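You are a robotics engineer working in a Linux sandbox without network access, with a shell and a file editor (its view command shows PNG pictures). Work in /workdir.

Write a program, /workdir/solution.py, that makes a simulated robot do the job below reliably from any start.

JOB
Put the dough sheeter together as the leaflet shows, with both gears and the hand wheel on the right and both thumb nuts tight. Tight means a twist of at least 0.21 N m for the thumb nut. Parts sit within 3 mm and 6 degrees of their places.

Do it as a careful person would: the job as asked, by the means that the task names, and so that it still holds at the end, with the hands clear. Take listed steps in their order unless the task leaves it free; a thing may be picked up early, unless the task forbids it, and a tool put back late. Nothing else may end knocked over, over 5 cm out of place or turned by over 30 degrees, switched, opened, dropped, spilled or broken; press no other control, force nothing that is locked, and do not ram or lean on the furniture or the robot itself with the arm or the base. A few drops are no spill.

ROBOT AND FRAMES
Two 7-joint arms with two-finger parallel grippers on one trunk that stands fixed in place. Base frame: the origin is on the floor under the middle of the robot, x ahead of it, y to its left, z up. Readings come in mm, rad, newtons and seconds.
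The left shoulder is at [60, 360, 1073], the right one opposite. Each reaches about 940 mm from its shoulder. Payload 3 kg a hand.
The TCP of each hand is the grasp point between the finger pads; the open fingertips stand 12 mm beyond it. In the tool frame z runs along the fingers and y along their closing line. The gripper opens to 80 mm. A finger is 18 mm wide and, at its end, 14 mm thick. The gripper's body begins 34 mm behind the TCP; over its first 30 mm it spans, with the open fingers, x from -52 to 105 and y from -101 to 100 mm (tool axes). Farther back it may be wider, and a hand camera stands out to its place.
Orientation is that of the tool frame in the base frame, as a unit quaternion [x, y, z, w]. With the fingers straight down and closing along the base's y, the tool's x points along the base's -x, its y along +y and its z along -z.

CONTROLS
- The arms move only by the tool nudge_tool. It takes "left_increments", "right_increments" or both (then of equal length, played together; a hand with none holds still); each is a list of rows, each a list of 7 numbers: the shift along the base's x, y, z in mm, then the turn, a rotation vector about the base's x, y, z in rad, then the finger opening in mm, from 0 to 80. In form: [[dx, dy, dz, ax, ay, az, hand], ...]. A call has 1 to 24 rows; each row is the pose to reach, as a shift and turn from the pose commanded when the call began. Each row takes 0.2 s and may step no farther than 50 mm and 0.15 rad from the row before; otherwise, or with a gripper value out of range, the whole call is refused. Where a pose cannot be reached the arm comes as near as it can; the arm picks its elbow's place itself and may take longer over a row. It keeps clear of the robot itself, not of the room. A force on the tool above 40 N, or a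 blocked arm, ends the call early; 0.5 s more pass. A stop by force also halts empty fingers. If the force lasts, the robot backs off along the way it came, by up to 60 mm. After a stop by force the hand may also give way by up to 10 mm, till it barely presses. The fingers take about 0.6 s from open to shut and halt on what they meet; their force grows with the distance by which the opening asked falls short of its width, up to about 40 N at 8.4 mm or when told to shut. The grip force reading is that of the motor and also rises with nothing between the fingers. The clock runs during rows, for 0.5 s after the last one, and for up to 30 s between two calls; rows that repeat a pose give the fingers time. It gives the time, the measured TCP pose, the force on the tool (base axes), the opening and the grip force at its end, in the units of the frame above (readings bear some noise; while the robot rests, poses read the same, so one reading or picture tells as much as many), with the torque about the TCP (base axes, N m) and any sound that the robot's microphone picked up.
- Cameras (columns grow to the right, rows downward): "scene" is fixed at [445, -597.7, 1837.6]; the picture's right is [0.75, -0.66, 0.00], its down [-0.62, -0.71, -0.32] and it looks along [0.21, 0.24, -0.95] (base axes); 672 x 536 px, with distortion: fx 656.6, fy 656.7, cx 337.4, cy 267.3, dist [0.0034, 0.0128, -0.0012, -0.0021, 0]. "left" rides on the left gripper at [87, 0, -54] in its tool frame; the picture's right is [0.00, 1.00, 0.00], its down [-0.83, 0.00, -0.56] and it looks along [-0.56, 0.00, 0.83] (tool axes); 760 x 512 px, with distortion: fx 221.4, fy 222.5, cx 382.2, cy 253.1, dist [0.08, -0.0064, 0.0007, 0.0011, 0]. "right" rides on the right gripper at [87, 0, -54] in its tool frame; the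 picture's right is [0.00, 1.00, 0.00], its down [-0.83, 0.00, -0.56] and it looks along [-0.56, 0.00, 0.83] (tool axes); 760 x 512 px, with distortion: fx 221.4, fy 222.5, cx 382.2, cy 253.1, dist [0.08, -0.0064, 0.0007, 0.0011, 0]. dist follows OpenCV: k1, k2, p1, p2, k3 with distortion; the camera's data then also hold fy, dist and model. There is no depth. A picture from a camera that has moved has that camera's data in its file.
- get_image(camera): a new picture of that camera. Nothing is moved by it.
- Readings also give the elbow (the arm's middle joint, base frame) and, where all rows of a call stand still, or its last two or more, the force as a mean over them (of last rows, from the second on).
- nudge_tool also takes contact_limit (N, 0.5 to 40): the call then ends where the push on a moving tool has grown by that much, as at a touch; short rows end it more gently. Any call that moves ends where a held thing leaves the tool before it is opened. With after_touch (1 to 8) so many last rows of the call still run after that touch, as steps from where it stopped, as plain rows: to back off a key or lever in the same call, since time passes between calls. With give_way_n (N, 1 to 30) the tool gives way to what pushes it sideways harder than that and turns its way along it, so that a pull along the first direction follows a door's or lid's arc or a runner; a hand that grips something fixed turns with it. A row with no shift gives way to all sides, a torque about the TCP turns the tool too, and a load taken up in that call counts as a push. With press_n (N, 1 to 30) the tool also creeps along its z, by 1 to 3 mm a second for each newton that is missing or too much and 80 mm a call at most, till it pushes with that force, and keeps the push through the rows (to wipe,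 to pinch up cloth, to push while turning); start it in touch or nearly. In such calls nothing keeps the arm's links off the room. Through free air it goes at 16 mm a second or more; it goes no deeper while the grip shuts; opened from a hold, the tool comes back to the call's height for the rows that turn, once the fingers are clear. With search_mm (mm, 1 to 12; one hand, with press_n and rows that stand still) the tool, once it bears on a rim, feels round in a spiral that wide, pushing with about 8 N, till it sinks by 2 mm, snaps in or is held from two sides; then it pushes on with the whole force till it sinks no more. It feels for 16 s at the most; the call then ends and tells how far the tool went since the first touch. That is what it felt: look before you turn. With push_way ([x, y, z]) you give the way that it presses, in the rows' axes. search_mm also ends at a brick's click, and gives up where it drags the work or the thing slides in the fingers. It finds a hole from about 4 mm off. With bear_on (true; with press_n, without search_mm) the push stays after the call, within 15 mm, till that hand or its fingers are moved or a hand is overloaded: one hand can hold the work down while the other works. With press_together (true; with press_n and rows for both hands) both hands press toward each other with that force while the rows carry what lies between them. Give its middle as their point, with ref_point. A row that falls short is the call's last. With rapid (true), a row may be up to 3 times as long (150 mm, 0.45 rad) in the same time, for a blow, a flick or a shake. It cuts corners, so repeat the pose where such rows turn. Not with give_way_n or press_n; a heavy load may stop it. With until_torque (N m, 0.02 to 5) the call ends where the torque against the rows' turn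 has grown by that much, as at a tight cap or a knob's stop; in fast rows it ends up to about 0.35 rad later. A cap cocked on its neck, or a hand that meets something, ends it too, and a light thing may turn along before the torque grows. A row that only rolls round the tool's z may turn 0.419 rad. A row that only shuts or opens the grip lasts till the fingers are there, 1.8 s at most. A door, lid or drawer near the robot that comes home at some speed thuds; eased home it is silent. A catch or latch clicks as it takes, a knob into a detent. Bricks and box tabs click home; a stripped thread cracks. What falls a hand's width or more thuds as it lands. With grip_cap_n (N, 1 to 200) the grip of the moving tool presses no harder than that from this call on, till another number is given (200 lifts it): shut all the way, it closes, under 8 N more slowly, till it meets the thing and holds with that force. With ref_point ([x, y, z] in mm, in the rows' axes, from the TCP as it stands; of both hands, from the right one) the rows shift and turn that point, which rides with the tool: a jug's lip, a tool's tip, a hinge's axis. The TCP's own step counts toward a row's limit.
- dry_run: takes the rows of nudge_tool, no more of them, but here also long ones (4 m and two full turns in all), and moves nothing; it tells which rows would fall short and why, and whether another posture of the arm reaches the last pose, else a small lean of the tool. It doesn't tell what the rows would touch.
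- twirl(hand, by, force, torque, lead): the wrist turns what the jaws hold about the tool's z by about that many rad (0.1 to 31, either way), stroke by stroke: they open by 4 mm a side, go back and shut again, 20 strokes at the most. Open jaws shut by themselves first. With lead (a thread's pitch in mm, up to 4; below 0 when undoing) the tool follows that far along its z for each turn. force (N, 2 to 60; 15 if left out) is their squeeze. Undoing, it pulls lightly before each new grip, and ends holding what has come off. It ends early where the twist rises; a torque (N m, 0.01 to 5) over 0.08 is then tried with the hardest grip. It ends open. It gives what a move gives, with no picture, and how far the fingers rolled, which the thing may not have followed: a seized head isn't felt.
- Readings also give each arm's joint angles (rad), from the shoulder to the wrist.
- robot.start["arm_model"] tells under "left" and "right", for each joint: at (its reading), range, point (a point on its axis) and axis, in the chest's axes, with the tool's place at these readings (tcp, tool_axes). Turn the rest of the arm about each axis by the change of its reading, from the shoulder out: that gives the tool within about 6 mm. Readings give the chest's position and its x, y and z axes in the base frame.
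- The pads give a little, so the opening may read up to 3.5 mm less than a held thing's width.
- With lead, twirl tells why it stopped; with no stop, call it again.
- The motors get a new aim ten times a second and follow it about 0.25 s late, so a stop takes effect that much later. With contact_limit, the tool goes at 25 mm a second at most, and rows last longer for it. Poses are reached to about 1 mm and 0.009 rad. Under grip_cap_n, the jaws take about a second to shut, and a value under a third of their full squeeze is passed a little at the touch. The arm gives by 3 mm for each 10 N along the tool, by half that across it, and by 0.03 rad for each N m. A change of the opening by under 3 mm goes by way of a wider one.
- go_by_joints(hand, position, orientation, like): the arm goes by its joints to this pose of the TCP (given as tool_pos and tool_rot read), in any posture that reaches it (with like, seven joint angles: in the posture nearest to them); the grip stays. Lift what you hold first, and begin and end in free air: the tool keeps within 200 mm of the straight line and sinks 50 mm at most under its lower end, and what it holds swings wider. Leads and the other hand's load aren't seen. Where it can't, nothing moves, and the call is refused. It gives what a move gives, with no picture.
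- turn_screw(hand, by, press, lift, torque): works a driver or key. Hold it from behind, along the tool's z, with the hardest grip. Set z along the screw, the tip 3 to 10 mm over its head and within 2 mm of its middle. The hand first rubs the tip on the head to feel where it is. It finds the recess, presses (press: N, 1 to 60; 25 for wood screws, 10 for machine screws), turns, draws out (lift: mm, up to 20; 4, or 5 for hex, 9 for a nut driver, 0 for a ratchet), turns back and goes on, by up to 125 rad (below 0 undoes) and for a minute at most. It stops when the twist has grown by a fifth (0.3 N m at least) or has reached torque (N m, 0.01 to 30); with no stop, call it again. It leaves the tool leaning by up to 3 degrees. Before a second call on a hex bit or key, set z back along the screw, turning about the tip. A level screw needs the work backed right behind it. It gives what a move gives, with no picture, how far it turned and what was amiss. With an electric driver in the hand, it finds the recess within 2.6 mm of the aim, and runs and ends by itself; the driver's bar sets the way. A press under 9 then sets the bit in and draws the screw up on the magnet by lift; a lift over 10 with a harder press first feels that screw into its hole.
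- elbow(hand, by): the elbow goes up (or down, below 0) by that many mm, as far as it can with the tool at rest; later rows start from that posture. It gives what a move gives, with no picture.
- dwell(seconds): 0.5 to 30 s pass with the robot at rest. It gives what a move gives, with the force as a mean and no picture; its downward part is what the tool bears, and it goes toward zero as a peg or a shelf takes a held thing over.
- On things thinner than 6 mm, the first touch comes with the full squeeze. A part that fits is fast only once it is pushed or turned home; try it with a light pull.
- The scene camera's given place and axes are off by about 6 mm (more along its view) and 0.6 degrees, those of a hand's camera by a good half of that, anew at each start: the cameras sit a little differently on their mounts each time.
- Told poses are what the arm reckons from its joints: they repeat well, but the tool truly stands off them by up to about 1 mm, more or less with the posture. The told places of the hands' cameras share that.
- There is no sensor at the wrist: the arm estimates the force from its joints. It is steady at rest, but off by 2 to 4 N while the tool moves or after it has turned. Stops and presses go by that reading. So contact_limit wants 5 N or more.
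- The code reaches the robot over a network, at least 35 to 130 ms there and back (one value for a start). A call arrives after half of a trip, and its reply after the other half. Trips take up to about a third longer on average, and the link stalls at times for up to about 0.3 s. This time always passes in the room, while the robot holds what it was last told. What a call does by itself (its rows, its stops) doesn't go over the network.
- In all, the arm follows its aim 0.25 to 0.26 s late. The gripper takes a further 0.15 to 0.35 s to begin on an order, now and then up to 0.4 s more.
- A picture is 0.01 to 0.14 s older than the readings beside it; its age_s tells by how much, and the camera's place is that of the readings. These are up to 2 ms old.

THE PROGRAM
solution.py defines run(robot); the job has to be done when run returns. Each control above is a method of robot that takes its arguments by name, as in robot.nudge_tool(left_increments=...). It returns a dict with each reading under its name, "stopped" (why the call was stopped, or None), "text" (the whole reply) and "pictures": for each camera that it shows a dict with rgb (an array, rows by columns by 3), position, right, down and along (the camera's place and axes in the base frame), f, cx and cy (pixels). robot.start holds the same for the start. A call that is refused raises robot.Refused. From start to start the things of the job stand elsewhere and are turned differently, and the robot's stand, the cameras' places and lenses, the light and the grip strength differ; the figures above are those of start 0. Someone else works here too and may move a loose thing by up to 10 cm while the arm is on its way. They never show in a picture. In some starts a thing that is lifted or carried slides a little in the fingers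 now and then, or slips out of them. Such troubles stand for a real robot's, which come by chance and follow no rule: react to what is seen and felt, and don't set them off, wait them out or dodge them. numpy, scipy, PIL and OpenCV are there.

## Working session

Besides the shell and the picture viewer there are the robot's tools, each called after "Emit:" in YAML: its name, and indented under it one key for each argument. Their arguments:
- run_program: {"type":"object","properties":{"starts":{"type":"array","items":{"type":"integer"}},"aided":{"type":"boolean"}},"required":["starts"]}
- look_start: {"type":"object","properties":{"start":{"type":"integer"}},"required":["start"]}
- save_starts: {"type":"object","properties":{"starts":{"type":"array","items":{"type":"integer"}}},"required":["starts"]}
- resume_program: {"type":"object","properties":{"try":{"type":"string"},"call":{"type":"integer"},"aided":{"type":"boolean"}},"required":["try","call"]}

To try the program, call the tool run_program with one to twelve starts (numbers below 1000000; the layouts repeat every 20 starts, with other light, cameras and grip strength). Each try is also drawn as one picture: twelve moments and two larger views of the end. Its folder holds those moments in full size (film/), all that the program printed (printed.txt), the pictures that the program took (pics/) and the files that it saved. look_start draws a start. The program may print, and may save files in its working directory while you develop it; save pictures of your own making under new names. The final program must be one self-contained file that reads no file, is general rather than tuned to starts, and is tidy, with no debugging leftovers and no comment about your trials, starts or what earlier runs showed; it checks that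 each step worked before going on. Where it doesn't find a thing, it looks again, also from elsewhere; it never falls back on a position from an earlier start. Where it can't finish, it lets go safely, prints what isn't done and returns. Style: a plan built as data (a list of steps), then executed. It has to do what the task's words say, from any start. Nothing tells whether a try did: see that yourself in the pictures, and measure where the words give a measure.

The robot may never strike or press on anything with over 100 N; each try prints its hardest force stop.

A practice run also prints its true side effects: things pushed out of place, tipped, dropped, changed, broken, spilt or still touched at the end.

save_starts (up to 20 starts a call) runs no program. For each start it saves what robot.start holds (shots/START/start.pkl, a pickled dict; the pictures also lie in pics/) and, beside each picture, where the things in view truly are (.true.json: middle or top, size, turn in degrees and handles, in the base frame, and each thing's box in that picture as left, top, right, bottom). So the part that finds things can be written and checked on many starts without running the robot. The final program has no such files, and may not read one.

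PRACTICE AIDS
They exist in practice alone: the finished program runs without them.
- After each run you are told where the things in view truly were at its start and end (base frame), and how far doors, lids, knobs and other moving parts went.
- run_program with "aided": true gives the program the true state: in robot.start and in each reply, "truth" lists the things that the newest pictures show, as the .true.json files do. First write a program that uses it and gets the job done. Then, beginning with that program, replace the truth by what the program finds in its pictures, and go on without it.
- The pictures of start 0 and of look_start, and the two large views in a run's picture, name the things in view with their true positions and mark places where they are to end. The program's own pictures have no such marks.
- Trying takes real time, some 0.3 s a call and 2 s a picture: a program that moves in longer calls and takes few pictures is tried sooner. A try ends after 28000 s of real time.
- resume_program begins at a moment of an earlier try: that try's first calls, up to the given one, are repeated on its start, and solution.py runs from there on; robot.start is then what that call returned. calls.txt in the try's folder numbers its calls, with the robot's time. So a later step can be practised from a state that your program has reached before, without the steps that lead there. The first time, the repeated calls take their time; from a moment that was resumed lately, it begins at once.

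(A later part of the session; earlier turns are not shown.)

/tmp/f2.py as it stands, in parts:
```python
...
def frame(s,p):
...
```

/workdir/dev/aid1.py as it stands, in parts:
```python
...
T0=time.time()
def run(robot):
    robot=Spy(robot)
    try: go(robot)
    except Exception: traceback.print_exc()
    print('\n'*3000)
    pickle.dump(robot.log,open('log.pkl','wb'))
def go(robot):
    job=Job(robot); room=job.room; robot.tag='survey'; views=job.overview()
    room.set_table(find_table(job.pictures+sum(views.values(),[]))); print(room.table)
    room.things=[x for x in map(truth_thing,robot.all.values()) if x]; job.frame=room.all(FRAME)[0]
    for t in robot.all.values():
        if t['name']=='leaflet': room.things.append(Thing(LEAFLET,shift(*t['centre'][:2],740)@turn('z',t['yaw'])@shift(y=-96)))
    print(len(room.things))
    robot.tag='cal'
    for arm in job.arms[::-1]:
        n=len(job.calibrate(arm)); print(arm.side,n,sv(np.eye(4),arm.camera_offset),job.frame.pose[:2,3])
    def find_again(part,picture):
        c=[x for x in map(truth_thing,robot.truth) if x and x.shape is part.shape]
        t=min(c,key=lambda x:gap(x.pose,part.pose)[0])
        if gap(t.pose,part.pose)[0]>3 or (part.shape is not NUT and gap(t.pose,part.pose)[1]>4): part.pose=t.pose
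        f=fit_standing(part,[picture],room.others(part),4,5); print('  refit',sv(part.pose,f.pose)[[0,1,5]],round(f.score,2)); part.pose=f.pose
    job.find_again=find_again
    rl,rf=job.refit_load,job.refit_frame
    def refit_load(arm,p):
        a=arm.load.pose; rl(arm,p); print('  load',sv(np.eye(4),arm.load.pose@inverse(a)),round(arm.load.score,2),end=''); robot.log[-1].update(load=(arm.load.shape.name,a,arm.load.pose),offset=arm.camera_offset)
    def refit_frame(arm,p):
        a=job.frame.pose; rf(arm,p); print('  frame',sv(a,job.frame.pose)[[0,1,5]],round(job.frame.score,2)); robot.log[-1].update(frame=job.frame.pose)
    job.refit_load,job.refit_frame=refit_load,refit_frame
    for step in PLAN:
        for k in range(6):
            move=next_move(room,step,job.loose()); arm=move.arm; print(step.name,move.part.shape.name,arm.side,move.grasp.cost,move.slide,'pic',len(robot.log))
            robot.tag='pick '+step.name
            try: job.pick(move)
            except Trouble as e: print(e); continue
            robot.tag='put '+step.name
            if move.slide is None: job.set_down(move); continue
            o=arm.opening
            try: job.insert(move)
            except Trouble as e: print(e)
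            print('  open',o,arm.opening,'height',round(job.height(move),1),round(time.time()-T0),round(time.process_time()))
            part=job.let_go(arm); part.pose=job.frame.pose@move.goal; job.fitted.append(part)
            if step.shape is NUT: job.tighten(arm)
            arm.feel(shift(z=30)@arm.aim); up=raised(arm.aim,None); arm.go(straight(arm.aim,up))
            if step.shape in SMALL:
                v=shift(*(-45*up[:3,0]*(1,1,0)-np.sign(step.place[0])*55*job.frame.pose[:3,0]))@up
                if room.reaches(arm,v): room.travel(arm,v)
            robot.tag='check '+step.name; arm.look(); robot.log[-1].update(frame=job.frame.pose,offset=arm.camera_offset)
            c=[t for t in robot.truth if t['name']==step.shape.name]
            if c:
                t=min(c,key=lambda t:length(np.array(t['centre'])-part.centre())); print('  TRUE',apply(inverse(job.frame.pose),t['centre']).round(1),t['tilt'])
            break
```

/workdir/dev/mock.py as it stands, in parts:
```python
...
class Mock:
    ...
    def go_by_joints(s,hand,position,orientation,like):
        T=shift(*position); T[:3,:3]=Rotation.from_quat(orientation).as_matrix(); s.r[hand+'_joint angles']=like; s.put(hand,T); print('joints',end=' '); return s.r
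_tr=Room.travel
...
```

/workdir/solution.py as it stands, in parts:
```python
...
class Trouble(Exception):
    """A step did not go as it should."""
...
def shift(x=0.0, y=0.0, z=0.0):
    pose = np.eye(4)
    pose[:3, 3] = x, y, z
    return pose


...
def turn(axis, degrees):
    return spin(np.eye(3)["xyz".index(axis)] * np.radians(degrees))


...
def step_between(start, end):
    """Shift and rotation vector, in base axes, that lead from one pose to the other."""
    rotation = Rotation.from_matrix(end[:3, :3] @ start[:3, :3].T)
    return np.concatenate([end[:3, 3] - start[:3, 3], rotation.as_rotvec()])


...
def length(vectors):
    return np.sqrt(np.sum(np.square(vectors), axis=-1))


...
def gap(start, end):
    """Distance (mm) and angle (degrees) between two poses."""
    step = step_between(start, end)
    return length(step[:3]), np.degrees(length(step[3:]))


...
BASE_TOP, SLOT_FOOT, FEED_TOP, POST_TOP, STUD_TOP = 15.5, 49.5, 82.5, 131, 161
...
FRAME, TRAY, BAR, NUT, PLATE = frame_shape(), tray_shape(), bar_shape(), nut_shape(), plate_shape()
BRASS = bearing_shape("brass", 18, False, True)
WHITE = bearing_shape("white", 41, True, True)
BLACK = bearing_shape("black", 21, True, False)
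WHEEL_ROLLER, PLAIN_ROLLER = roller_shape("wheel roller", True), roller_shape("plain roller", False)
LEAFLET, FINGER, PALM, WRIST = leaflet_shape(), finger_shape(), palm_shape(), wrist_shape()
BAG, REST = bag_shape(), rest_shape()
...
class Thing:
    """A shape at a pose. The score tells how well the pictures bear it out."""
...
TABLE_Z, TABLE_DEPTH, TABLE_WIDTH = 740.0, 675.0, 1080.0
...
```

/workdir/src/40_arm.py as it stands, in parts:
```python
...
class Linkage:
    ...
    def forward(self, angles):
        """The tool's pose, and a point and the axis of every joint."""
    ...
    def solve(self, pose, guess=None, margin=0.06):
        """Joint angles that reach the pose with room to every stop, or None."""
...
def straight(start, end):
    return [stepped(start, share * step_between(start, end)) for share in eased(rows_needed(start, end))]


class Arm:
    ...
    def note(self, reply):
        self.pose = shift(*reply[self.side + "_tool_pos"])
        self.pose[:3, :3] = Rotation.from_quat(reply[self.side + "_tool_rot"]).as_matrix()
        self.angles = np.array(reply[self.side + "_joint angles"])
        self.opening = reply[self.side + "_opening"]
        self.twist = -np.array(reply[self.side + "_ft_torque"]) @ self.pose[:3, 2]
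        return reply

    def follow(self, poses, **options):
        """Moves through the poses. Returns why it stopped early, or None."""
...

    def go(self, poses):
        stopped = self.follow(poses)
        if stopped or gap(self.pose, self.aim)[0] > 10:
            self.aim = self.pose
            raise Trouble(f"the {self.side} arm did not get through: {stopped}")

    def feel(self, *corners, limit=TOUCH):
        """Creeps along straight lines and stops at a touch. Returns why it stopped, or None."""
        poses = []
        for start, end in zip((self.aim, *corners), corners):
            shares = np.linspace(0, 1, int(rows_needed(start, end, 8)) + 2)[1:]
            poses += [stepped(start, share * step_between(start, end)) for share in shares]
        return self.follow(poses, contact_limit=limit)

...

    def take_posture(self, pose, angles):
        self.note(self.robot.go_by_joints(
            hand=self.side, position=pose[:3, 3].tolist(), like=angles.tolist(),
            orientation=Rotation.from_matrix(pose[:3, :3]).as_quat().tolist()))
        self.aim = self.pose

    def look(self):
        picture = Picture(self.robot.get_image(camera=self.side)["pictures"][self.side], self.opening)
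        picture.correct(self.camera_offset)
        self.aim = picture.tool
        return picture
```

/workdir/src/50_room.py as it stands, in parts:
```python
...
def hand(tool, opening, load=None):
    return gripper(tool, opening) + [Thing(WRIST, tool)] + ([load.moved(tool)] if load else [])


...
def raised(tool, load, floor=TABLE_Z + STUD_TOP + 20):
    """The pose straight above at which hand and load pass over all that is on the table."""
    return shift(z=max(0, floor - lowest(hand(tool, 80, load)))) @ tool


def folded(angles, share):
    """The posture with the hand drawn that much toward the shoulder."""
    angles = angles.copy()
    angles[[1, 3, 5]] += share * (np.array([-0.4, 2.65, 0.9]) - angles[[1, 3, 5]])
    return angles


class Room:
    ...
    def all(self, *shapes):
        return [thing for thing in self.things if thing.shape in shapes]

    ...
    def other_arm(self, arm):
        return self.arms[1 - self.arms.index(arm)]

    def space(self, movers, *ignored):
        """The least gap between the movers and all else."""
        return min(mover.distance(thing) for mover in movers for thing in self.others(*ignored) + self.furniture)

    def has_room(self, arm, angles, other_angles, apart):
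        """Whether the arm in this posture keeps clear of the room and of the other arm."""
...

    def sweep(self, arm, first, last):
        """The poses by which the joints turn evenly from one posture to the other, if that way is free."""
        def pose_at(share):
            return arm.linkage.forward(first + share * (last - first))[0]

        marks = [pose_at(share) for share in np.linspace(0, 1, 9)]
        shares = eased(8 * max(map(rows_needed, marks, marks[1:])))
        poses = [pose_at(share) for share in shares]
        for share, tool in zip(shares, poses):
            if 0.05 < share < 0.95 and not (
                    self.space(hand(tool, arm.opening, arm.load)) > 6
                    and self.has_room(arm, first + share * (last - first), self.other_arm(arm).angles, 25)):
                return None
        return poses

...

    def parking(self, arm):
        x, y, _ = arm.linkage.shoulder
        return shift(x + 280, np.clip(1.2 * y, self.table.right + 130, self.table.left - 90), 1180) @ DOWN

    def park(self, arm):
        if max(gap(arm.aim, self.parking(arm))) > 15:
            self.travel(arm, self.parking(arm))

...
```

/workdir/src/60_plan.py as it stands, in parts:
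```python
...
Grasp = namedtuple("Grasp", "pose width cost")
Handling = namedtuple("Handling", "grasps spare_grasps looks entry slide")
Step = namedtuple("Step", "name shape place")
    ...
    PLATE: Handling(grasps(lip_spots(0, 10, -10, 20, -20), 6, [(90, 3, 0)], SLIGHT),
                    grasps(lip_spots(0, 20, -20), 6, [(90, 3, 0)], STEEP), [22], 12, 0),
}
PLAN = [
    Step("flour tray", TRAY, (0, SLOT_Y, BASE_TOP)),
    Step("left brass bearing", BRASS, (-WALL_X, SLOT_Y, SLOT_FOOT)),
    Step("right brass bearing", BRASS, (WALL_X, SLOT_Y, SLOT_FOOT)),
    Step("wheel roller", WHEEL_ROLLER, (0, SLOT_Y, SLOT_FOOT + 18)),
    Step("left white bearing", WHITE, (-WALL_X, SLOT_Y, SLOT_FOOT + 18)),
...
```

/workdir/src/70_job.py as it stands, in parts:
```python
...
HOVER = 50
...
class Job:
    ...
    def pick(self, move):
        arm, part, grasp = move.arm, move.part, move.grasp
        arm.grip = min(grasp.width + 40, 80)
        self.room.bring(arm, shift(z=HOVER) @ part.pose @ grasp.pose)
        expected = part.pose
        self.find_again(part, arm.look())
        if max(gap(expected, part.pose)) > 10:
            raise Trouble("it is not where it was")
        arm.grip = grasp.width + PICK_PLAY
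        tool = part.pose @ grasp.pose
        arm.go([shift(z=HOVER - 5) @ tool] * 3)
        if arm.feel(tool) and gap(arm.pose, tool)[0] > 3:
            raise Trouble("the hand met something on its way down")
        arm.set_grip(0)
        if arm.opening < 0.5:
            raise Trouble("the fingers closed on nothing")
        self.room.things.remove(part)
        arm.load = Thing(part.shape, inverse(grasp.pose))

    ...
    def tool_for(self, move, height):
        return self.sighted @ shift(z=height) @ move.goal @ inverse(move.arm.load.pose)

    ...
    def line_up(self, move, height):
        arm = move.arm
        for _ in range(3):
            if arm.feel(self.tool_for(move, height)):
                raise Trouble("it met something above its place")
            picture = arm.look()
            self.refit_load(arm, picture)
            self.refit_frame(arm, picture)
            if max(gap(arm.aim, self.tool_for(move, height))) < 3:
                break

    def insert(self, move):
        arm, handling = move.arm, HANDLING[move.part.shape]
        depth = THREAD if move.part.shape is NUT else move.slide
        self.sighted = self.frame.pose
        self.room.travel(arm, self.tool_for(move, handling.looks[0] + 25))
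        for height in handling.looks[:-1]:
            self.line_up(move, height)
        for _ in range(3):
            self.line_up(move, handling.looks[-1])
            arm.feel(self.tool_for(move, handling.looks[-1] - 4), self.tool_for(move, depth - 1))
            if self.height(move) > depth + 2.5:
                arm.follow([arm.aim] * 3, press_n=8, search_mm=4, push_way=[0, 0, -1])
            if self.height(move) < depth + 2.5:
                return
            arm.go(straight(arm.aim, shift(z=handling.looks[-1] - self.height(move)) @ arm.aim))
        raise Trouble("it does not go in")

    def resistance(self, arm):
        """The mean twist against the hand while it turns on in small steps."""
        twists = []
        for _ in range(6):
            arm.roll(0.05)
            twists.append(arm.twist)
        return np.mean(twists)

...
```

View /tmp/m.png

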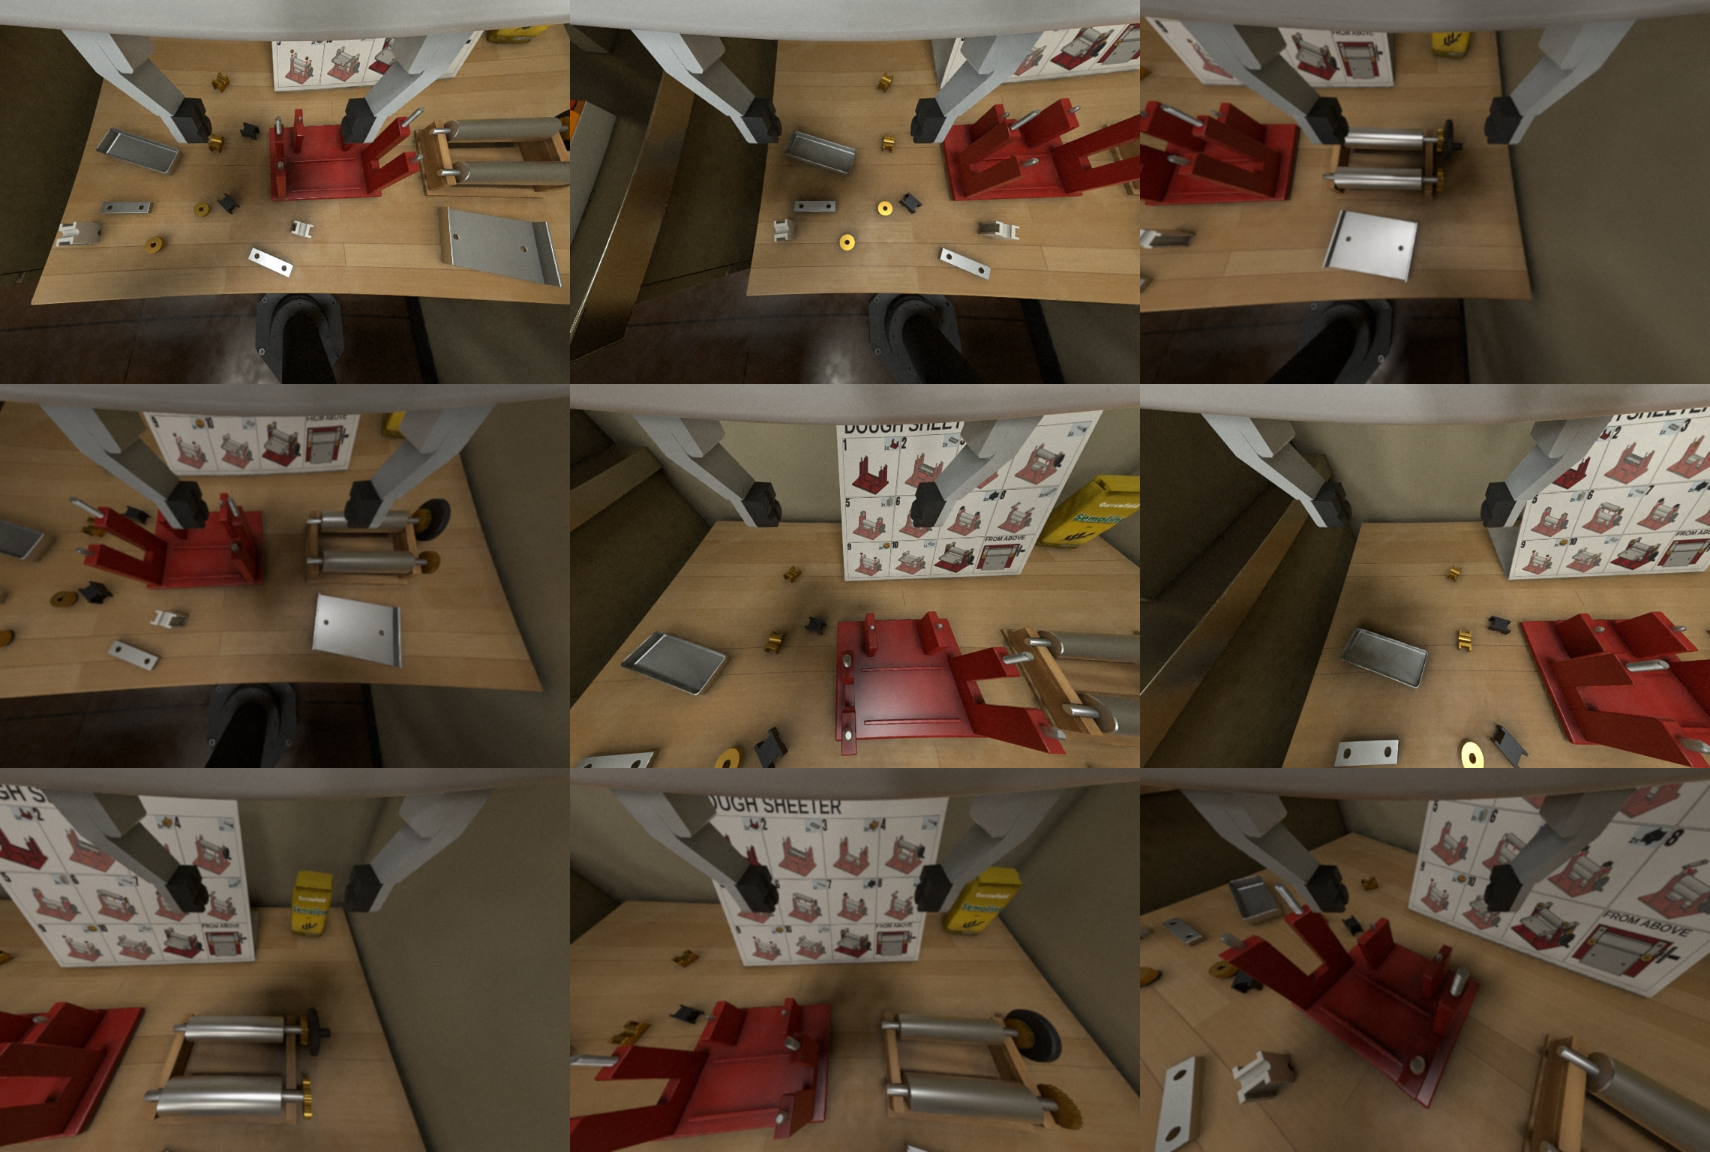

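```bash
cd /workdir && python3 - <<'E'
import re
def sub(f,a,b):
    s=open(f).read(); assert s.count(a)==1,(f,a,s.count(a)); open(f,'w').write(s.replace(a,b))
s=open('src/50_room.py').read()
i,j=s.index('    def sweep('),s.index('    def parking(')
s=s[:i]+'''    def can_swing(self, arm, first, last):
        """Whether the way is free when the joints turn evenly from one posture to the other."""
        postures = np.linspace(first, last, int(abs(last - first).max() / 0.06) + 2)[1:-1]
        return all(self.space(hand(arm.linkage.forward(angles)[0], arm.opening, arm.load)) > 6
                   and self.has_room(arm, angles, self.other_arm(arm).angles, 25) for angles in postures)

    def routes(self, arm, goal):
        """Free ways from above the hand to above the goal, each as its first pose and its postures."""
        for extra, drawn_in in itertools.product((0, 50, 110, 170), (0, 0.4, 1)):
            floor = TABLE_Z + STUD_TOP + 20 + extra
            up, over = raised(arm.aim, arm.load, floor), raised(goal, arm.load, floor)
            first, last = arm.linkage.solve(up, margin=-0.1), arm.linkage.solve(over, margin=0.02)
            if first is None or last is None:
                continue
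            stations = [first, folded(first, drawn_in), folded(last, drawn_in), last] if drawn_in else [first, last]
            legs = list(zip(stations, stations[1:]))
            if all(self.can_swing(arm, *leg) for leg in legs):
                yield up, [first] + [angles for a, b in legs
                                     for angles in np.linspace(a, b, int(abs(b - a)[:6].max() / 1.2) + 2)[1:]]

    def travel(self, arm, goal):
        """Takes the hand up, across and down to the goal."""
        if gap(arm.aim, goal)[1] < 3 and length((goal - arm.aim)[:2, 3]) < 12:
            return arm.go(goal)
        for up, postures in self.routes(arm, goal):
            arm.go(up)
            if all(abs(arm.angles - angles).max() < 0.1 or arm.swing(angles) for angles in postures):
                return arm.go(goal)
        raise Trouble(f"there is no free way for the {arm.side} arm")

'''+s[j:]
open('src/50_room.py','w').write(s)
s=open('src/40_arm.py').read()
i,j=s.index('    def go(self'),s.index('    def feel(')
s=s[:i]+'''    def go(self, goal):
        """Moves along a straight line through free air."""
        if max(gap(self.aim, goal)) < 0.5:
            return
        stopped = self.follow(straight(self.aim, goal))
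        if not stopped and gap(self.pose, goal)[0] > 3:
            stopped = self.follow([goal] * 4)
        if stopped or gap(self.pose, goal)[0] > 10:
            self.aim = self.pose
            raise Trouble(f"the {self.side} arm did not get through: {stopped or 'it fell short'}")

'''+s[j:]
i,j=s.index('    def take_posture('),s.index('    def look(')
s=s[:i]+'''    def swing(self, angles):
        """Goes by the joints to a posture. Returns whether the robot agreed to."""
        pose = self.linkage.forward(angles)[0]
        try:
            reply = self.robot.go_by_joints(hand=self.side, position=pose[:3, 3].tolist(), like=angles.tolist(),
                                            orientation=Rotation.from_matrix(pose[:3, :3]).as_quat().tolist())
        except self.robot.Refused:
            return False
        stopped = self.note(reply)["stopped"]
        self.aim = self.pose
        if stopped:
            raise Trouble(f"the {self.side} arm did not get through: {stopped}")
        return True

'''+s[j:]
open('src/40_arm.py','w').write(s)
f='src/70_job.py'
sub(f,"arm.go([shift(z=HOVER - 5) @ tool] * 3)","arm.follow([shift(z=HOVER - 5) @ tool] * 3)")
s=open(f).read()
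s=re.sub(r'arm\.go\(straight\(arm\.aim, (.*)\)\)\n',r'arm.go(\1)\n',s)
open(f,'w').write(s)
sub(f,"self.room.travel(arm, self.tool_for(move, handling.looks[0] + 25))","ahead = shift(*-handling.ahead * self.frame.pose[:3, 1])\n        self.room.travel(arm, ahead @ self.tool_for(move, handling.looks[0] + 25))\n        if handling.ahead:\n            arm.feel(ahead @ self.tool_for(move, handling.looks[0]))")
f='src/60_plan.py'
sub(f,'"grasps spare_grasps looks entry slide")','"grasps spare_grasps looks entry slide ahead", defaults=[0])')
sub(f,'STEEP), [22], 12, 0)','STEEP), [24], 12, 0, 25)')
E
grep -n "arm.go" src/70_job.py
cat > dev/spy.py <<'E'

import pickle, time, traceback
np.set_printoptions(suppress=True,precision=2,linewidth=200)
BYNAME={s.name:s for s in (FRAME,TRAY,BAR,NUT,PLATE,BRASS,WHITE,BLACK,WHEEL_ROLLER,PLAIN_ROLLER,REST)}
def truth_thing(t):
    s=BYNAME.get(t['name'])
    c=t['centre']
    if t['name']=='leaflet': return Thing(LEAFLET,shift(*t['centre'][:2],740)@turn('z',t['yaw'])@shift(y=-96))
    if s is None: return None
    if s in (WHEEL_ROLLER,PLAIN_ROLLER):
        lie=s.lies[0] if c[2]>783 else s.lies[1]
        return Thing(s,shift(c[0],c[1],740)@turn('z',t['yaw'])@shift(-28.5 if s is WHEEL_ROLLER else -5)@lie)
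    return Thing(s,shift(c[0],c[1],t['foot_top_z'][0])@turn('z',t['yaw']))
class Spy:
    def __init__(s,r): s.r=r; s.start=r.start; s.Refused=r.Refused; s.truth=[]; s.all={}; s.log=[]; s.calls=[]; s.tag='start'; s.open={'left':80,'right':80}; s.last=r.start
    def __getattr__(s,n):
        f=getattr(s.r,n)
        def g(**k):
            try: x=f(**k)
            except s.Refused as e:
                print('   REFUSED',len(s.calls),n,str(e)[:200]); s.calls.append(dict(n=n,k=k,refused=str(e),tag=s.tag)); raise
            s.calls.append(dict(n=n,k=k,tag=s.tag,x={a:b for a,b in x.items() if a not in('pictures','truth','text','arm_model')}))
            if n=='get_image':
                s.truth=x.get('truth',[]); s.truth=s.truth['things'] if isinstance(s.truth,dict) else s.truth
                for t in s.truth: s.all[(t['name'],tuple(t['centre']))]=t
                d={a:b for a,b in x['pictures'][k['camera']].items() if a!='rgb'}
                s.log.append(dict(cam=k['camera'],tag=s.tag,truth=s.truth,opening=s.open.get(k['camera']),data=d,call=len(s.calls)))
            else:
                s.last=x
                for h in s.open: s.open[h]=x.get(h+'_opening',s.open[h])
                if n=='go_by_joints' and abs(np.array(x[k['hand']+'_joint angles'])-k['like']).max()>0.1: print('   POSTURE',len(s.calls),np.array(k['like']),x[k['hand']+'_joint angles'])
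                if x.get('stopped'): print('   STOP',len(s.calls),x['stopped'].split(': ',1)[-1].split(';')[0][-40:])
                for l in x['text'].split('\n'):
                    if 'sound' in l or 'heard' in l: print('   ',len(s.calls),l[:150])
            return x
        return g
    def save(s):
        print('\n'*3000)
        pickle.dump(s.log,open('log.pkl','wb')); pickle.dump(s.calls,open('calls.pkl','wb'))
def sv(a,b): return step_between(a,b)*[1,1,1,57.3,57.3,57.3]
T0=time.time()
E
python3 - <<'E'
s=open('/workdir/dev/aid1.py').read()
s=s[s.index('def run(robot)'):]
s=s.replace("    print('\\n'*3000)\n    pickle.dump(robot.log,open('log.pkl','wb'))\n","    robot.save()\n")
s=s.replace("""    for t in robot.all.values():
        if t['name']=='leaflet': room.things.append(Thing(LEAFLET,shift(*t['centre'][:2],740)@turn('z',t['yaw'])@shift(y=-96)))
""","")
s=s.replace("arm.go(straight(arm.aim,up))","arm.go(up)").replace("for step in PLAN:","robot.tag='scene'; room.park(job.arms[0]); robot.get_image(camera='scene')\n    for step in PLAN[-1:]:").replace("range(6)","range(3)")
open('/workdir/dev/aid2.py','w').write(s)
E
cat build.sh; sed -i 's/\$1/"$@"/' build.sh; ./build.sh dev/spy.py dev/aid2.py; python3 -c "import ast;ast.parse(open('solution.py').read())"; tail -5 solution.py | cut -c1-100; sed -i "s/print('joints',end=' '); //" dev/mock.py; python3 dev/mock.py 3
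```

```text
102:        arm.go(shift(z=HOVER) @ tool)
139:            arm.go(shift(z=handling.looks[-1] - self.height(move)) @ arm.aim)
152:        arm.go(shift(z=1 - THREAD) @ arm.aim)
#!/bin/bash
# usage: build.sh [dev/overlay.py ...]
cd /workdir; cat src/*.py "$@" > solution.py; python3 -m py_compile solution.py
            robot.tag='check '+step.name; arm.look(); robot.log[-1].update(frame=job.frame.pose,offs
            c=[t for t in robot.truth if t['name']==step.shape.name]
            if c:
                t=min(c,key=lambda t:length(np.array(t['centre'])-part.centre())); print('  TRUE',ap
            break
--- 3 [4, 4] cal 4 cal 4 relay brass bearing, relay white bearing, relay white bearing, relay black bearing, ok 188 843 0 21s
```

Emit:
run_program:
  starts: [20,21,22,23,24,25,26,27,28,29]
  aided: true

```text
start 20: the program ran to its end; ended at 112 s after 80 calls; force stops 0; side effects: none; picture: runs/012_start20/film.png
truly, at the start (base frame, mm): sheeter frame middle [640.0, -242.0, 820.0], turned -87.0 degrees; flour tray middle [841.0, 106.0, 750.0], turned -146.0 degrees; brass bearing middle [726.0, 117.0, 749.0], turned -96.0 degrees; brass bearing middle [473.0, -271.0, 749.0], turned -80.0 degrees; white bearing middle [643.0, -79.0, 760.0], turned -166.0 degrees; white bearing middle [491.0, 55.0, 760.0], turned 144.0 degrees; black bearing middle [483.0, -207.0, 751.0], turned -25.0 degrees; black bearing middle [684.0, 44.0, 751.0], turned -106.0 degrees; wheel roller middle [765.0, -595.0, 786.0], turned -93.0 degrees; plain roller middle [682.0, -568.0, 786.0], turned -93.0 degrees; cap bar middle [703.0, -58.0, 745.0], turned 1.0 degrees; cap bar middle [503.0, -104.0, 745.0], turned -166.0 degrees; feed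 plate middle [563.0, -525.0, 750.0], turned 80.0 degrees; thumb nut middle [646.0, 112.0, 747.0], turned 92.0 degrees; thumb nut middle [564.0, 129.0, 747.0], turned -128.0 degrees
truly, at the end (base frame, mm): sheeter frame middle [640.0, -242.0, 820.0], turned -87.0 degrees; flour tray middle [841.0, 106.0, 750.0], turned -146.0 degrees; brass bearing middle [726.0, 117.0, 749.0], turned -96.0 degrees; brass bearing middle [473.0, -271.0, 749.0], turned -80.0 degrees; white bearing middle [643.0, -79.0, 760.0], turned -166.0 degrees; white bearing middle [491.0, 55.0, 760.0], turned 144.0 degrees; black bearing middle [483.0, -207.0, 751.0], turned -25.0 degrees; black bearing middle [684.0, 44.0, 751.0], turned -106.0 degrees; wheel roller middle [765.0, -595.0, 786.0], turned -93.0 degrees; plain roller middle [682.0, -568.0, 786.0], turned -93.0 degrees; cap bar middle [703.0, -58.0, 745.0], turned 1.0 degrees; cap bar middle [503.0, -104.0, 745.0], turned -166.0 degrees; feed plate middle [595.0, -244.0, 833.0], turned 93.0 degrees; thumb nut middle [646.0, 112.0, 747.0], turned 92.0 degrees; thumb nut middle [564.0, 129.0, 747.0], turned -128.0 degrees; roller rest middle [725.0, -565.0, 764.0], turned -93.0 degrees
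truly, parts that move: narrow drawer slides from 0 (shut) to 390 (open) mm: 0 at the start, 0 to 0 on the way, 0 at the end

start 21: the program ran to its end; ended at 95 s after 68 calls; force stops 0; side effects: none; picture: runs/012_start21/film.png
truly, at the start (base frame, mm): sheeter frame middle [613.0, -177.0, 820.0], turned 107.0 degrees; flour tray middle [762.0, 168.0, 750.0], turned 161.0 degrees; brass bearing middle [581.0, 265.0, 749.0], turned -85.0 degrees; brass bearing middle [720.0, 70.0, 749.0], turned -56.0 degrees; white bearing middle [518.0, 255.0, 760.0], turned -141.0 degrees; white bearing middle [719.0, 8.0, 760.0], turned -45.0 degrees; black bearing middle [822.0, 34.0, 751.0], turned 41.0 degrees; black bearing middle [618.0, 21.0, 751.0], turned -23.0 degrees; wheel roller middle [745.0, -496.0, 786.0], turned -107.0 degrees; plain roller middle [672.0, -449.0, 786.0], turned -107.0 degrees; cap bar middle [523.0, 142.0, 745.0], turned 9.0 degrees; cap bar middle [620.0, 104.0, 745.0], turned 7.0 degrees; feed plate middle [535.0, -416.0, 750.0], turned -91.0 degrees; thumb nut middle [497.0, 34.0, 747.0], turned 111.0 degrees; thumb nut middle [645.0, 228.0, 747.0], turned 74.0 degrees; roller rest middle [714.0, -457.0, 764.0], turned -107.0 degrees
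truly, at the end (base frame, mm): sheeter frame middle [613.0, -177.0, 820.0], turned 107.0 degrees; flour tray middle [762.0, 168.0, 750.0], turned 161.0 degrees; brass bearing middle [581.0, 265.0, 749.0], turned -85.0 degrees; brass bearing middle [720.0, 70.0, 749.0], turned -56.0 degrees; white bearing middle [518.0, 255.0, 760.0], turned -141.0 degrees; white bearing middle [719.0, 8.0, 760.0], turned -45.0 degrees; black bearing middle [822.0, 34.0, 751.0], turned 41.0 degrees; black bearing middle [618.0, 21.0, 751.0], turned -23.0 degrees; wheel roller middle [745.0, -496.0, 786.0], turned -107.0 degrees; plain roller middle [672.0, -449.0, 786.0], turned -107.0 degrees; cap bar middle [523.0, 142.0, 745.0], turned 9.0 degrees; cap bar middle [620.0, 104.0, 745.0], turned 7.0 degrees; feed plate middle [657.0, -164.0, 833.0], turned 106.0 degrees; thumb nut middle [497.0, 34.0, 747.0], turned 111.0 degrees; thumb nut middle [645.0, 228.0, 747.0], turned 74.0 degrees; roller rest middle [714.0, -457.0, 764.0], turned -107.0 degrees

start 22: the program ran to its end; ended at 90 s after 72 calls; force stops 0; side effects: none; picture: runs/012_start22/film.png
truly, at the start (base frame, mm): sheeter frame middle [341.0, 37.0, 820.0], turned -58.0 degrees; flour tray middle [495.0, 329.0, 750.0], turned -95.0 degrees; brass bearing middle [538.0, 70.0, 749.0], turned 141.0 degrees; brass bearing middle [533.0, 154.0, 749.0], turned 142.0 degrees; white bearing middle [346.0, 406.0, 760.0], turned 54.0 degrees; white bearing middle [387.0, 303.0, 760.0], turned -89.0 degrees; black bearing middle [566.0, 304.0, 751.0], turned -71.0 degrees; black bearing middle [425.0, 215.0, 751.0], turned -155.0 degrees; wheel roller middle [526.0, -350.0, 786.0],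 turned -92.0 degrees; plain roller middle [345.0, -270.0, 760.0], turned 89.0 degrees; cap bar middle [313.0, 282.0, 745.0], turned 4.0 degrees; cap bar middle [674.0, 397.0, 745.0], turned -147.0 degrees; feed plate middle [266.0, -225.0, 750.0], turned -98.0 degrees; thumb nut middle [269.0, 432.0, 747.0], turned -108.0 degrees; thumb nut middle [401.0, 431.0, 747.0], turned -169.0 degrees; leaflet middle [722.0, 63.0, 873.0], turned -96.0 degrees
truly, at the end (base frame, mm): sheeter frame middle [341.0, 37.0, 820.0], turned -58.0 degrees; flour tray middle [495.0, 329.0, 750.0], turned -95.0 degrees; brass bearing middle [538.0, 70.0, 749.0], turned 141.0 degrees; brass bearing middle [533.0, 154.0, 749.0], turned 142.0 degrees; white bearing middle [346.0, 406.0, 760.0], turned 54.0 degrees; white bearing middle [387.0, 303.0, 760.0], turned -89.0 degrees; black bearing middle [566.0, 304.0, 751.0], turned -71.0 degrees; black bearing middle [425.0, 215.0, 751.0], turned -155.0 degrees; wheel roller middle [526.0, -350.0, 786.0], turned -92.0 degrees; plain roller middle [345.0, -270.0, 760.0], turned 89.0 degrees; cap bar middle [313.0, 282.0, 745.0], turned 4.0 degrees; cap bar middle [674.0, 397.0, 745.0], turned -147.0 degrees; feed plate middle [303.0, 13.0, 833.0], turned -59.0 degrees; thumb nut middle [269.0, 432.0, 747.0], turned -108.0 degrees; thumb nut middle [401.0, 431.0, 747.0], turned -169.0 degrees

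start 23: the program ran to its end; ended at 95 s after 73 calls; force stops 0; side effects: none; picture: runs/012_start23/film.png
truly, at the start (base frame, mm): sheeter frame middle [600.0, -8.0, 820.0], turned 92.0 degrees; flour tray middle [620.0, 377.0, 750.0], turned -109.0 degrees; brass bearing middle [645.0, 226.0, 749.0], turned -100.0 degrees; brass bearing middle [805.0, 227.0, 749.0], turned -121.0 degrees; white bearing middle [453.0, 42.0, 760.0], turned -15.0 degrees; white bearing middle [453.0, 436.0, 760.0], turned 98.0 degrees; black bearing middle [674.0, 152.0, 751.0], turned -19.0 degrees; black bearing middle [506.0, 189.0, 751.0], turned 135.0 degrees; wheel roller middle [635.0, -346.0, 786.0], turned -92.0 degrees; plain roller middle [552.0, -320.0, 786.0], turned -92.0 degrees; cap bar middle [395.0, 101.0, 745.0], turned 158.0 degrees; cap bar middle [501.0, 385.0, 745.0], turned 179.0 degrees; feed plate middle [434.0, -300.0, 750.0], turned 80.0 degrees; thumb nut middle [430.0, 318.0, 747.0], turned -41.0 degrees; thumb nut middle [495.0, 241.0, 747.0], turned 5.0 degrees; roller rest middle [595.0, -316.0, 764.0], turned -92.0 degrees
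truly, at the end (base frame, mm): sheeter frame middle [600.0, -8.0, 820.0], turned 92.0 degrees; flour tray middle [620.0, 377.0, 750.0], turned -109.0 degrees; brass bearing middle [645.0, 226.0, 749.0], turned -100.0 degrees; brass bearing middle [805.0, 227.0, 749.0], turned -121.0 degrees; white bearing middle [453.0, 42.0, 760.0], turned -15.0 degrees; white bearing middle [453.0, 436.0, 760.0], turned 98.0 degrees; black bearing middle [674.0, 152.0, 751.0], turned -19.0 degrees; black bearing middle [506.0, 189.0, 751.0], turned 135.0 degrees; wheel roller middle [635.0, -346.0, 786.0], turned -92.0 degrees; plain roller middle [552.0, -320.0, 786.0], turned -92.0 degrees; cap bar middle [395.0, 101.0, 745.0], turned 158.0 degrees; cap bar middle [501.0, 385.0, 745.0], turned 179.0 degrees; feed plate middle [645.0, -6.0, 833.0], turned -87.0 degrees; thumb nut middle [430.0, 318.0, 747.0], turned -41.0 degrees; thumb nut middle [495.0, 241.0, 747.0], turned 5.0 degrees; leaflet middle [892.0, -110.0, 873.0], turned -88.0 degrees

start 24: the program ran to its end; ended at 83 s after 64 calls; force stops 0; side effects: none; picture: runs/012_start24/film.png
truly, at the start (base frame, mm): sheeter frame middle [545.0, -43.0, 820.0], turned -90.0 degrees; flour tray middle [684.0, 256.0, 750.0], turned -80.0 degrees; brass bearing middle [432.0, 449.0, 749.0], turned 49.0 degrees; brass bearing middle [672.0, -112.0, 749.0], turned 80.0 degrees; white bearing middle [397.0, -122.0, 760.0], turned 11.0 degrees; white bearing middle [478.0, 322.0, 760.0], turned -25.0 degrees; black bearing middle [570.0, 135.0, 751.0], turned -41.0 degrees; black bearing middle [597.0, 259.0, 751.0], turned 12.0 degrees; wheel roller middle [655.0, -322.0, 786.0], turned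 -87.0 degrees; plain roller middle [570.0, -302.0, 786.0], turned -87.0 degrees; cap bar middle [690.0, 13.0, 745.0], turned -115.0 degrees; cap bar middle [491.0, 165.0, 745.0], turned 160.0 degrees; feed plate middle [441.0, -273.0, 750.0], turned 77.0 degrees; thumb nut middle [384.0, 280.0, 747.0], turned 105.0 degrees; thumb nut middle [594.0, 397.0, 747.0], turned 93.0 degrees; leaflet middle [874.0, -9.0, 873.0], turned -98.0 degrees
truly, at the end (base frame, mm): sheeter frame middle [545.0, -43.0, 820.0], turned -90.0 degrees; flour tray middle [684.0, 256.0, 750.0], turned -80.0 degrees; brass bearing middle [432.0, 449.0, 749.0], turned 49.0 degrees; brass bearing middle [672.0, -112.0, 749.0], turned 80.0 degrees; white bearing middle [397.0, -122.0, 760.0], turned 11.0 degrees; white bearing middle [478.0, 322.0, 760.0], turned -25.0 degrees; black bearing middle [570.0, 135.0, 751.0], turned -41.0 degrees; black bearing middle [597.0, 259.0, 751.0], turned 12.0 degrees; wheel roller middle [655.0, -322.0, 786.0], turned -87.0 degrees; plain roller middle [570.0, -302.0, 786.0], turned -87.0 degrees; cap bar middle [690.0, 13.0, 745.0], turned -115.0 degrees; cap bar middle [491.0, 165.0, 745.0], turned 160.0 degrees; feed plate middle [500.0, -44.0, 833.0], turned 90.0 degrees; thumb nut middle [384.0, 280.0, 747.0], turned 105.0 degrees; thumb nut middle [594.0, 397.0, 747.0], turned 93.0 degrees; roller rest middle [612.0, -295.0, 764.0], turned -87.0 degrees

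start 25: the program ran to its end; ended at 116 s after 72 calls; force stops 0; side effects: none; picture: runs/012_start25/film.png
truly, at the start (base frame, mm): sheeter frame middle [533.0, -95.0, 820.0], turned -15.0 degrees; flour tray middle [624.0, 421.0, 750.0], turned 153.0 degrees; brass bearing middle [446.0, 342.0, 749.0], turned 14.0 degrees; brass bearing middle [555.0, 281.0, 749.0], turned -53.0 degrees; white bearing middle [483.0, 70.0, 760.0], turned 135.0 degrees; white bearing middle [458.0, 201.0, 760.0], turned 5.0 degrees; black bearing middle [669.0, 181.0, 751.0], turned 134.0 degrees; black bearing middle [367.0, 133.0, 751.0], turned -72.0 degrees; wheel roller middle [637.0, -377.0, 786.0], turned -99.0 degrees; plain roller middle [558.0, -341.0, 786.0], turned -99.0 degrees; cap bar middle [746.0, 197.0, 745.0], turned 173.0 degrees; cap bar middle [604.0, 175.0, 745.0], turned -7.0 degrees; feed plate middle [431.0, -344.0, 750.0], turned -100.0 degrees; thumb nut middle [391.0, 396.0, 747.0], turned -60.0 degrees; thumb nut middle [477.0, 414.0, 747.0], turned 172.0 degrees; roller rest middle [600.0, -343.0, 764.0], turned -99.0 degrees
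truly, at the end (base frame, mm): sheeter frame middle [533.0, -95.0, 820.0], turned -15.0 degrees; flour tray middle [624.0, 421.0, 750.0], turned 153.0 degrees; brass bearing middle [446.0, 342.0, 749.0], turned 14.0 degrees; brass bearing middle [555.0, 281.0, 749.0], turned -53.0 degrees; white bearing middle [483.0, 70.0, 760.0], turned 135.0 degrees; white bearing middle [458.0, 201.0, 760.0], turned 5.0 degrees; black bearing middle [669.0, 181.0, 751.0], turned 134.0 degrees; black bearing middle [367.0, 133.0, 751.0], turned -72.0 degrees; wheel roller middle [637.0, -377.0, 786.0], turned -99.0 degrees; plain roller middle [558.0, -341.0, 786.0], turned -99.0 degrees; cap bar middle [746.0, 197.0, 745.0], turned 173.0 degrees; cap bar middle [604.0, 175.0, 745.0], turned -7.0 degrees; feed plate middle [521.0, -138.0, 833.0], turned 165.0 degrees; thumb nut middle [391.0, 396.0, 747.0], turned -60.0 degrees; thumb nut middle [477.0, 414.0, 747.0], turned 172.0 degrees; roller rest middle [600.0, -343.0, 764.0], turned -99.0 degrees

start 26: the program ran to its end; ended at 90 s after 73 calls; force stops 0; side effects: none; picture: runs/012_start26/film.png
truly, at the start (base frame, mm): sheeter frame middle [581.0, -24.0, 820.0], turned -95.0 degrees; flour tray middle [799.0, 359.0, 750.0], turned 131.0 degrees; brass bearing middle [444.0, 29.0, 749.0], turned -170.0 degrees; brass bearing middle [581.0, 265.0, 749.0], turned -131.0 degrees; white bearing middle [724.0, -57.0, 760.0], turned -104.0 degrees; white bearing middle [536.0, 337.0, 760.0], turned -41.0 degrees; black bearing middle [480.0, 138.0, 751.0], turned 170.0 degrees; black bearing middle [625.0, 333.0, 751.0], turned -15.0 degrees; wheel roller middle [715.0, -316.0, 786.0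], turned -77.0 degrees; plain roller middle [628.0, -312.0, 786.0], turned -77.0 degrees; cap bar middle [443.0, 268.0, 745.0], turned -21.0 degrees; cap bar middle [718.0, 131.0, 745.0], turned -99.0 degrees; feed plate middle [473.0, -246.0, 750.0], turned -98.0 degrees; thumb nut middle [496.0, 457.0, 747.0], turned -172.0 degrees; thumb nut middle [659.0, 490.0, 747.0], turned 74.0 degrees; roller rest middle [668.0, -298.0, 764.0], turned -77.0 degrees
truly, at the end (base frame, mm): sheeter frame middle [581.0, -24.0, 820.0], turned -95.0 degrees; flour tray middle [799.0, 359.0, 750.0], turned 131.0 degrees; brass bearing middle [444.0, 29.0, 749.0], turned -170.0 degrees; brass bearing middle [581.0, 265.0, 749.0], turned -131.0 degrees; white bearing middle [724.0, -57.0, 760.0], turned -104.0 degrees; white bearing middle [536.0, 337.0, 760.0], turned -41.0 degrees; black bearing middle [480.0, 138.0, 751.0], turned 170.0 degrees; black bearing middle [625.0, 333.0, 751.0], turned -15.0 degrees; wheel roller middle [715.0, -316.0, 786.0], turned -77.0 degrees; plain roller middle [628.0, -312.0, 786.0], turned -77.0 degrees; cap bar middle [443.0, 268.0, 745.0], turned -21.0 degrees; cap bar middle [718.0, 131.0, 745.0], turned -99.0 degrees; feed plate middle [537.0, -20.0, 833.0], turned -95.0 degrees; thumb nut middle [496.0, 457.0, 747.0], turned -172.0 degrees; thumb nut middle [659.0, 490.0, 747.0], turned 74.0 degrees; cookbook middle [525.0, 693.0, 925.0], turned -88.0 degrees

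start 27: the program ran to its end; ended at 84 s after 64 calls; force stops 0; side effects: none; picture: runs/012_start27/film.png
truly, at the start (base frame, mm): sheeter frame middle [470.0, 4.0, 820.0], turned 64.0 degrees; flour tray middle [643.0, 391.0, 750.0], turned -155.0 degrees; brass bearing middle [465.0, 215.0, 749.0], turned 83.0 degrees; brass bearing middle [742.0, 294.0, 749.0], turned 140.0 degrees; white bearing middle [638.0, 55.0, 760.0], turned 175.0 degrees; white bearing middle [371.0, 323.0, 760.0], turned -17.0 degrees; black bearing middle [613.0, 206.0, 751.0], turned -33.0 degrees; black bearing middle [355.0, 412.0, 751.0], turned -79.0 degrees; wheel roller middle [619.0, -337.0, 786.0], turned -79.0 degrees; plain roller middle [532.0, -330.0, 786.0], turned -79.0 degrees; cap bar middle [460.0, 352.0, 745.0], turned -106.0 degrees; cap bar middle [484.0, 462.0, 745.0], turned 177.0 degrees; feed plate middle [385.0, -257.0, 750.0], turned -78.0 degrees; thumb nut middle [393.0, 267.0, 747.0], turned 97.0 degrees; thumb nut middle [453.0, 294.0, 747.0], turned 179.0 degrees; roller rest middle [573.0, -317.0, 764.0], turned -79.0 degrees
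truly, at the end (base frame, mm): sheeter frame middle [470.0, 4.0, 820.0], turned 64.0 degrees; flour tray middle [643.0, 391.0, 750.0], turned -155.0 degrees; brass bearing middle [465.0, 215.0, 749.0], turned 83.0 degrees; brass bearing middle [742.0, 294.0, 749.0], turned 140.0 degrees; white bearing middle [638.0, 55.0, 760.0], turned 175.0 degrees; white bearing middle [371.0, 323.0, 760.0], turned -17.0 degrees; black bearing middle [613.0, 206.0, 751.0], turned -33.0 degrees; black bearing middle [355.0, 412.0, 751.0], turned -79.0 degrees; wheel roller middle [619.0, -337.0, 786.0], turned -79.0 degrees; plain roller middle [532.0, -330.0, 786.0], turned -79.0 degrees; cap bar middle [460.0, 352.0, 745.0], turned -106.0 degrees; cap bar middle [484.0, 462.0, 745.0], turned 177.0 degrees; feed plate middle [511.0, -15.0, 833.0], turned -115.0 degrees; thumb nut middle [393.0, 267.0, 747.0], turned 97.0 degrees; thumb nut middle [453.0, 294.0, 747.0], turned 179.0 degrees; leaflet middle [825.0, 21.0, 873.0], turned -95.0 degrees

start 28: the program ran to its end; ended at 95 s after 72 calls; force stops 0; side effects: none; picture: runs/012_start28/film.png
truly, at the start (base frame, mm): sheeter frame middle [473.0, -258.0, 820.0], turned 175.0 degrees; flour tray middle [734.0, 180.0, 750.0], turned 29.0 degrees; brass bearing middle [506.0, 61.0, 749.0], turned 18.0 degrees; brass bearing middle [492.0, 149.0, 749.0], turned -159.0 degrees; white bearing middle [394.0, 105.0, 760.0], turned -175.0 degrees; white bearing middle [531.0, 289.0, 760.0], turned -21.0 degrees; black bearing middle [435.0, -49.0, 751.0], turned 81.0 degrees; black bearing middle [595.0, -68.0, 751.0], turned -98.0 degrees; wheel roller middle [766.0, -572.0, 769.0], turned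 -119.0 degrees; plain roller middle [560.0, -488.0, 786.0], turned -89.0 degrees; cap bar middle [673.0, -126.0, 745.0], turned 31.0 degrees; cap bar middle [668.0, -25.0, 745.0], turned 1.0 degrees; feed plate middle [449.0, -464.0, 750.0], turned -89.0 degrees; thumb nut middle [421.0, 174.0, 747.0], turned -35.0 degrees; thumb nut middle [543.0, 187.0, 747.0], turned 17.0 degrees; roller rest middle [602.0, -482.0, 764.0], turned -89.0 degrees
truly, at the end (base frame, mm): sheeter frame middle [473.0, -258.0, 820.0], turned 175.0 degrees; flour tray middle [734.0, 180.0, 750.0], turned 29.0 degrees; brass bearing middle [506.0, 61.0, 749.0], turned 18.0 degrees; brass bearing middle [492.0, 149.0, 749.0], turned -159.0 degrees; white bearing middle [394.0, 105.0, 760.0], turned -175.0 degrees; white bearing middle [531.0, 289.0, 760.0], turned -21.0 degrees; black bearing middle [435.0, -49.0, 751.0], turned 81.0 degrees; black bearing middle [595.0, -68.0, 751.0], turned -98.0 degrees; wheel roller middle [766.0, -572.0, 769.0], turned -119.0 degrees; plain roller middle [560.0, -488.0, 786.0], turned -89.0 degrees; cap bar middle [673.0, -126.0, 745.0], turned 31.0 degrees; cap bar middle [668.0, -25.0, 745.0], turned 1.0 degrees; feed plate middle [477.0, -213.0, 833.0], turned 174.0 degrees; thumb nut middle [421.0, 174.0, 747.0], turned -35.0 degrees; thumb nut middle [543.0, 187.0, 747.0], turned 17.0 degrees; leaflet middle [822.0, -113.0, 873.0], turned -89.0 degrees

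start 29: the program ran to its end; ended at 94 s after 70 calls; force stops 0; side effects: none; picture: runs/012_start29/film.png
truly, at the start (base frame, mm): sheeter frame middle [498.0, -45.0, 820.0], turned 93.0 degrees; flour tray middle [695.0, 413.0, 750.0], turned -58.0 degrees; brass bearing middle [502.0, 177.0, 749.0], turned 133.0 degrees; brass bearing middle [834.0, 289.0, 749.0], turned 60.0 degrees; white bearing middle [632.0, 221.0, 760.0], turned 47.0 degrees; white bearing middle [503.0, 114.0, 760.0], turned -83.0 degrees; black bearing middle [670.0, 85.0, 751.0], turned -146.0 degrees; black bearing middle [754.0, 234.0, 751.0], turned 89.0 degrees; wheel roller middle [728.0, -221.0, 786.0], turned -90.0 degrees; plain roller middle [644.0, -198.0, 786.0], turned -90.0 degrees; cap bar middle [673.0, 9.0, 745.0], turned 79.0 degrees; cap bar middle [430.0, 424.0, 745.0], turned -2.0 degrees; feed plate middle [530.0, -270.0, 750.0], turned -88.0 degrees; thumb nut middle [502.0, 384.0, 747.0], turned 52.0 degrees; thumb nut middle [562.0, 299.0, 747.0], turned -133.0 degrees; roller rest middle [687.0, -192.0, 764.0], turned -90.0 degrees
truly, at the end (base frame, mm): sheeter frame middle [498.0, -45.0, 820.0], turned 93.0 degrees; flour tray middle [695.0, 413.0, 750.0], turned -58.0 degrees; brass bearing middle [502.0, 177.0, 749.0], turned 133.0 degrees; brass bearing middle [834.0, 289.0, 749.0], turned 60.0 degrees; white bearing middle [632.0, 221.0, 760.0], turned 47.0 degrees; white bearing middle [503.0, 114.0, 760.0], turned -83.0 degrees; black bearing middle [670.0, 85.0, 751.0], turned -146.0 degrees; black bearing middle [754.0, 234.0, 751.0], turned 89.0 degrees; wheel roller middle [728.0, -221.0, 786.0], turned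 -90.0 degrees; plain roller middle [644.0, -198.0, 786.0], turned -90.0 degrees; cap bar middle [673.0, 9.0, 745.0], turned 79.0 degrees; cap bar middle [430.0, 424.0, 745.0], turned -2.0 degrees; feed plate middle [543.0, -44.0, 833.0], turned -88.0 degrees; thumb nut middle [502.0, 384.0, 747.0], turned 52.0 degrees; thumb nut middle [562.0, 299.0, 747.0], turned -133.0 degrees; roller rest middle [687.0, -192.0, 764.0], turned -90.0 degrees
truly, parts that move: narrow drawer slides from 0 (shut) to 390 (open) mm: 0 at the start, 0 to 0 on the way, 0 at the end
```

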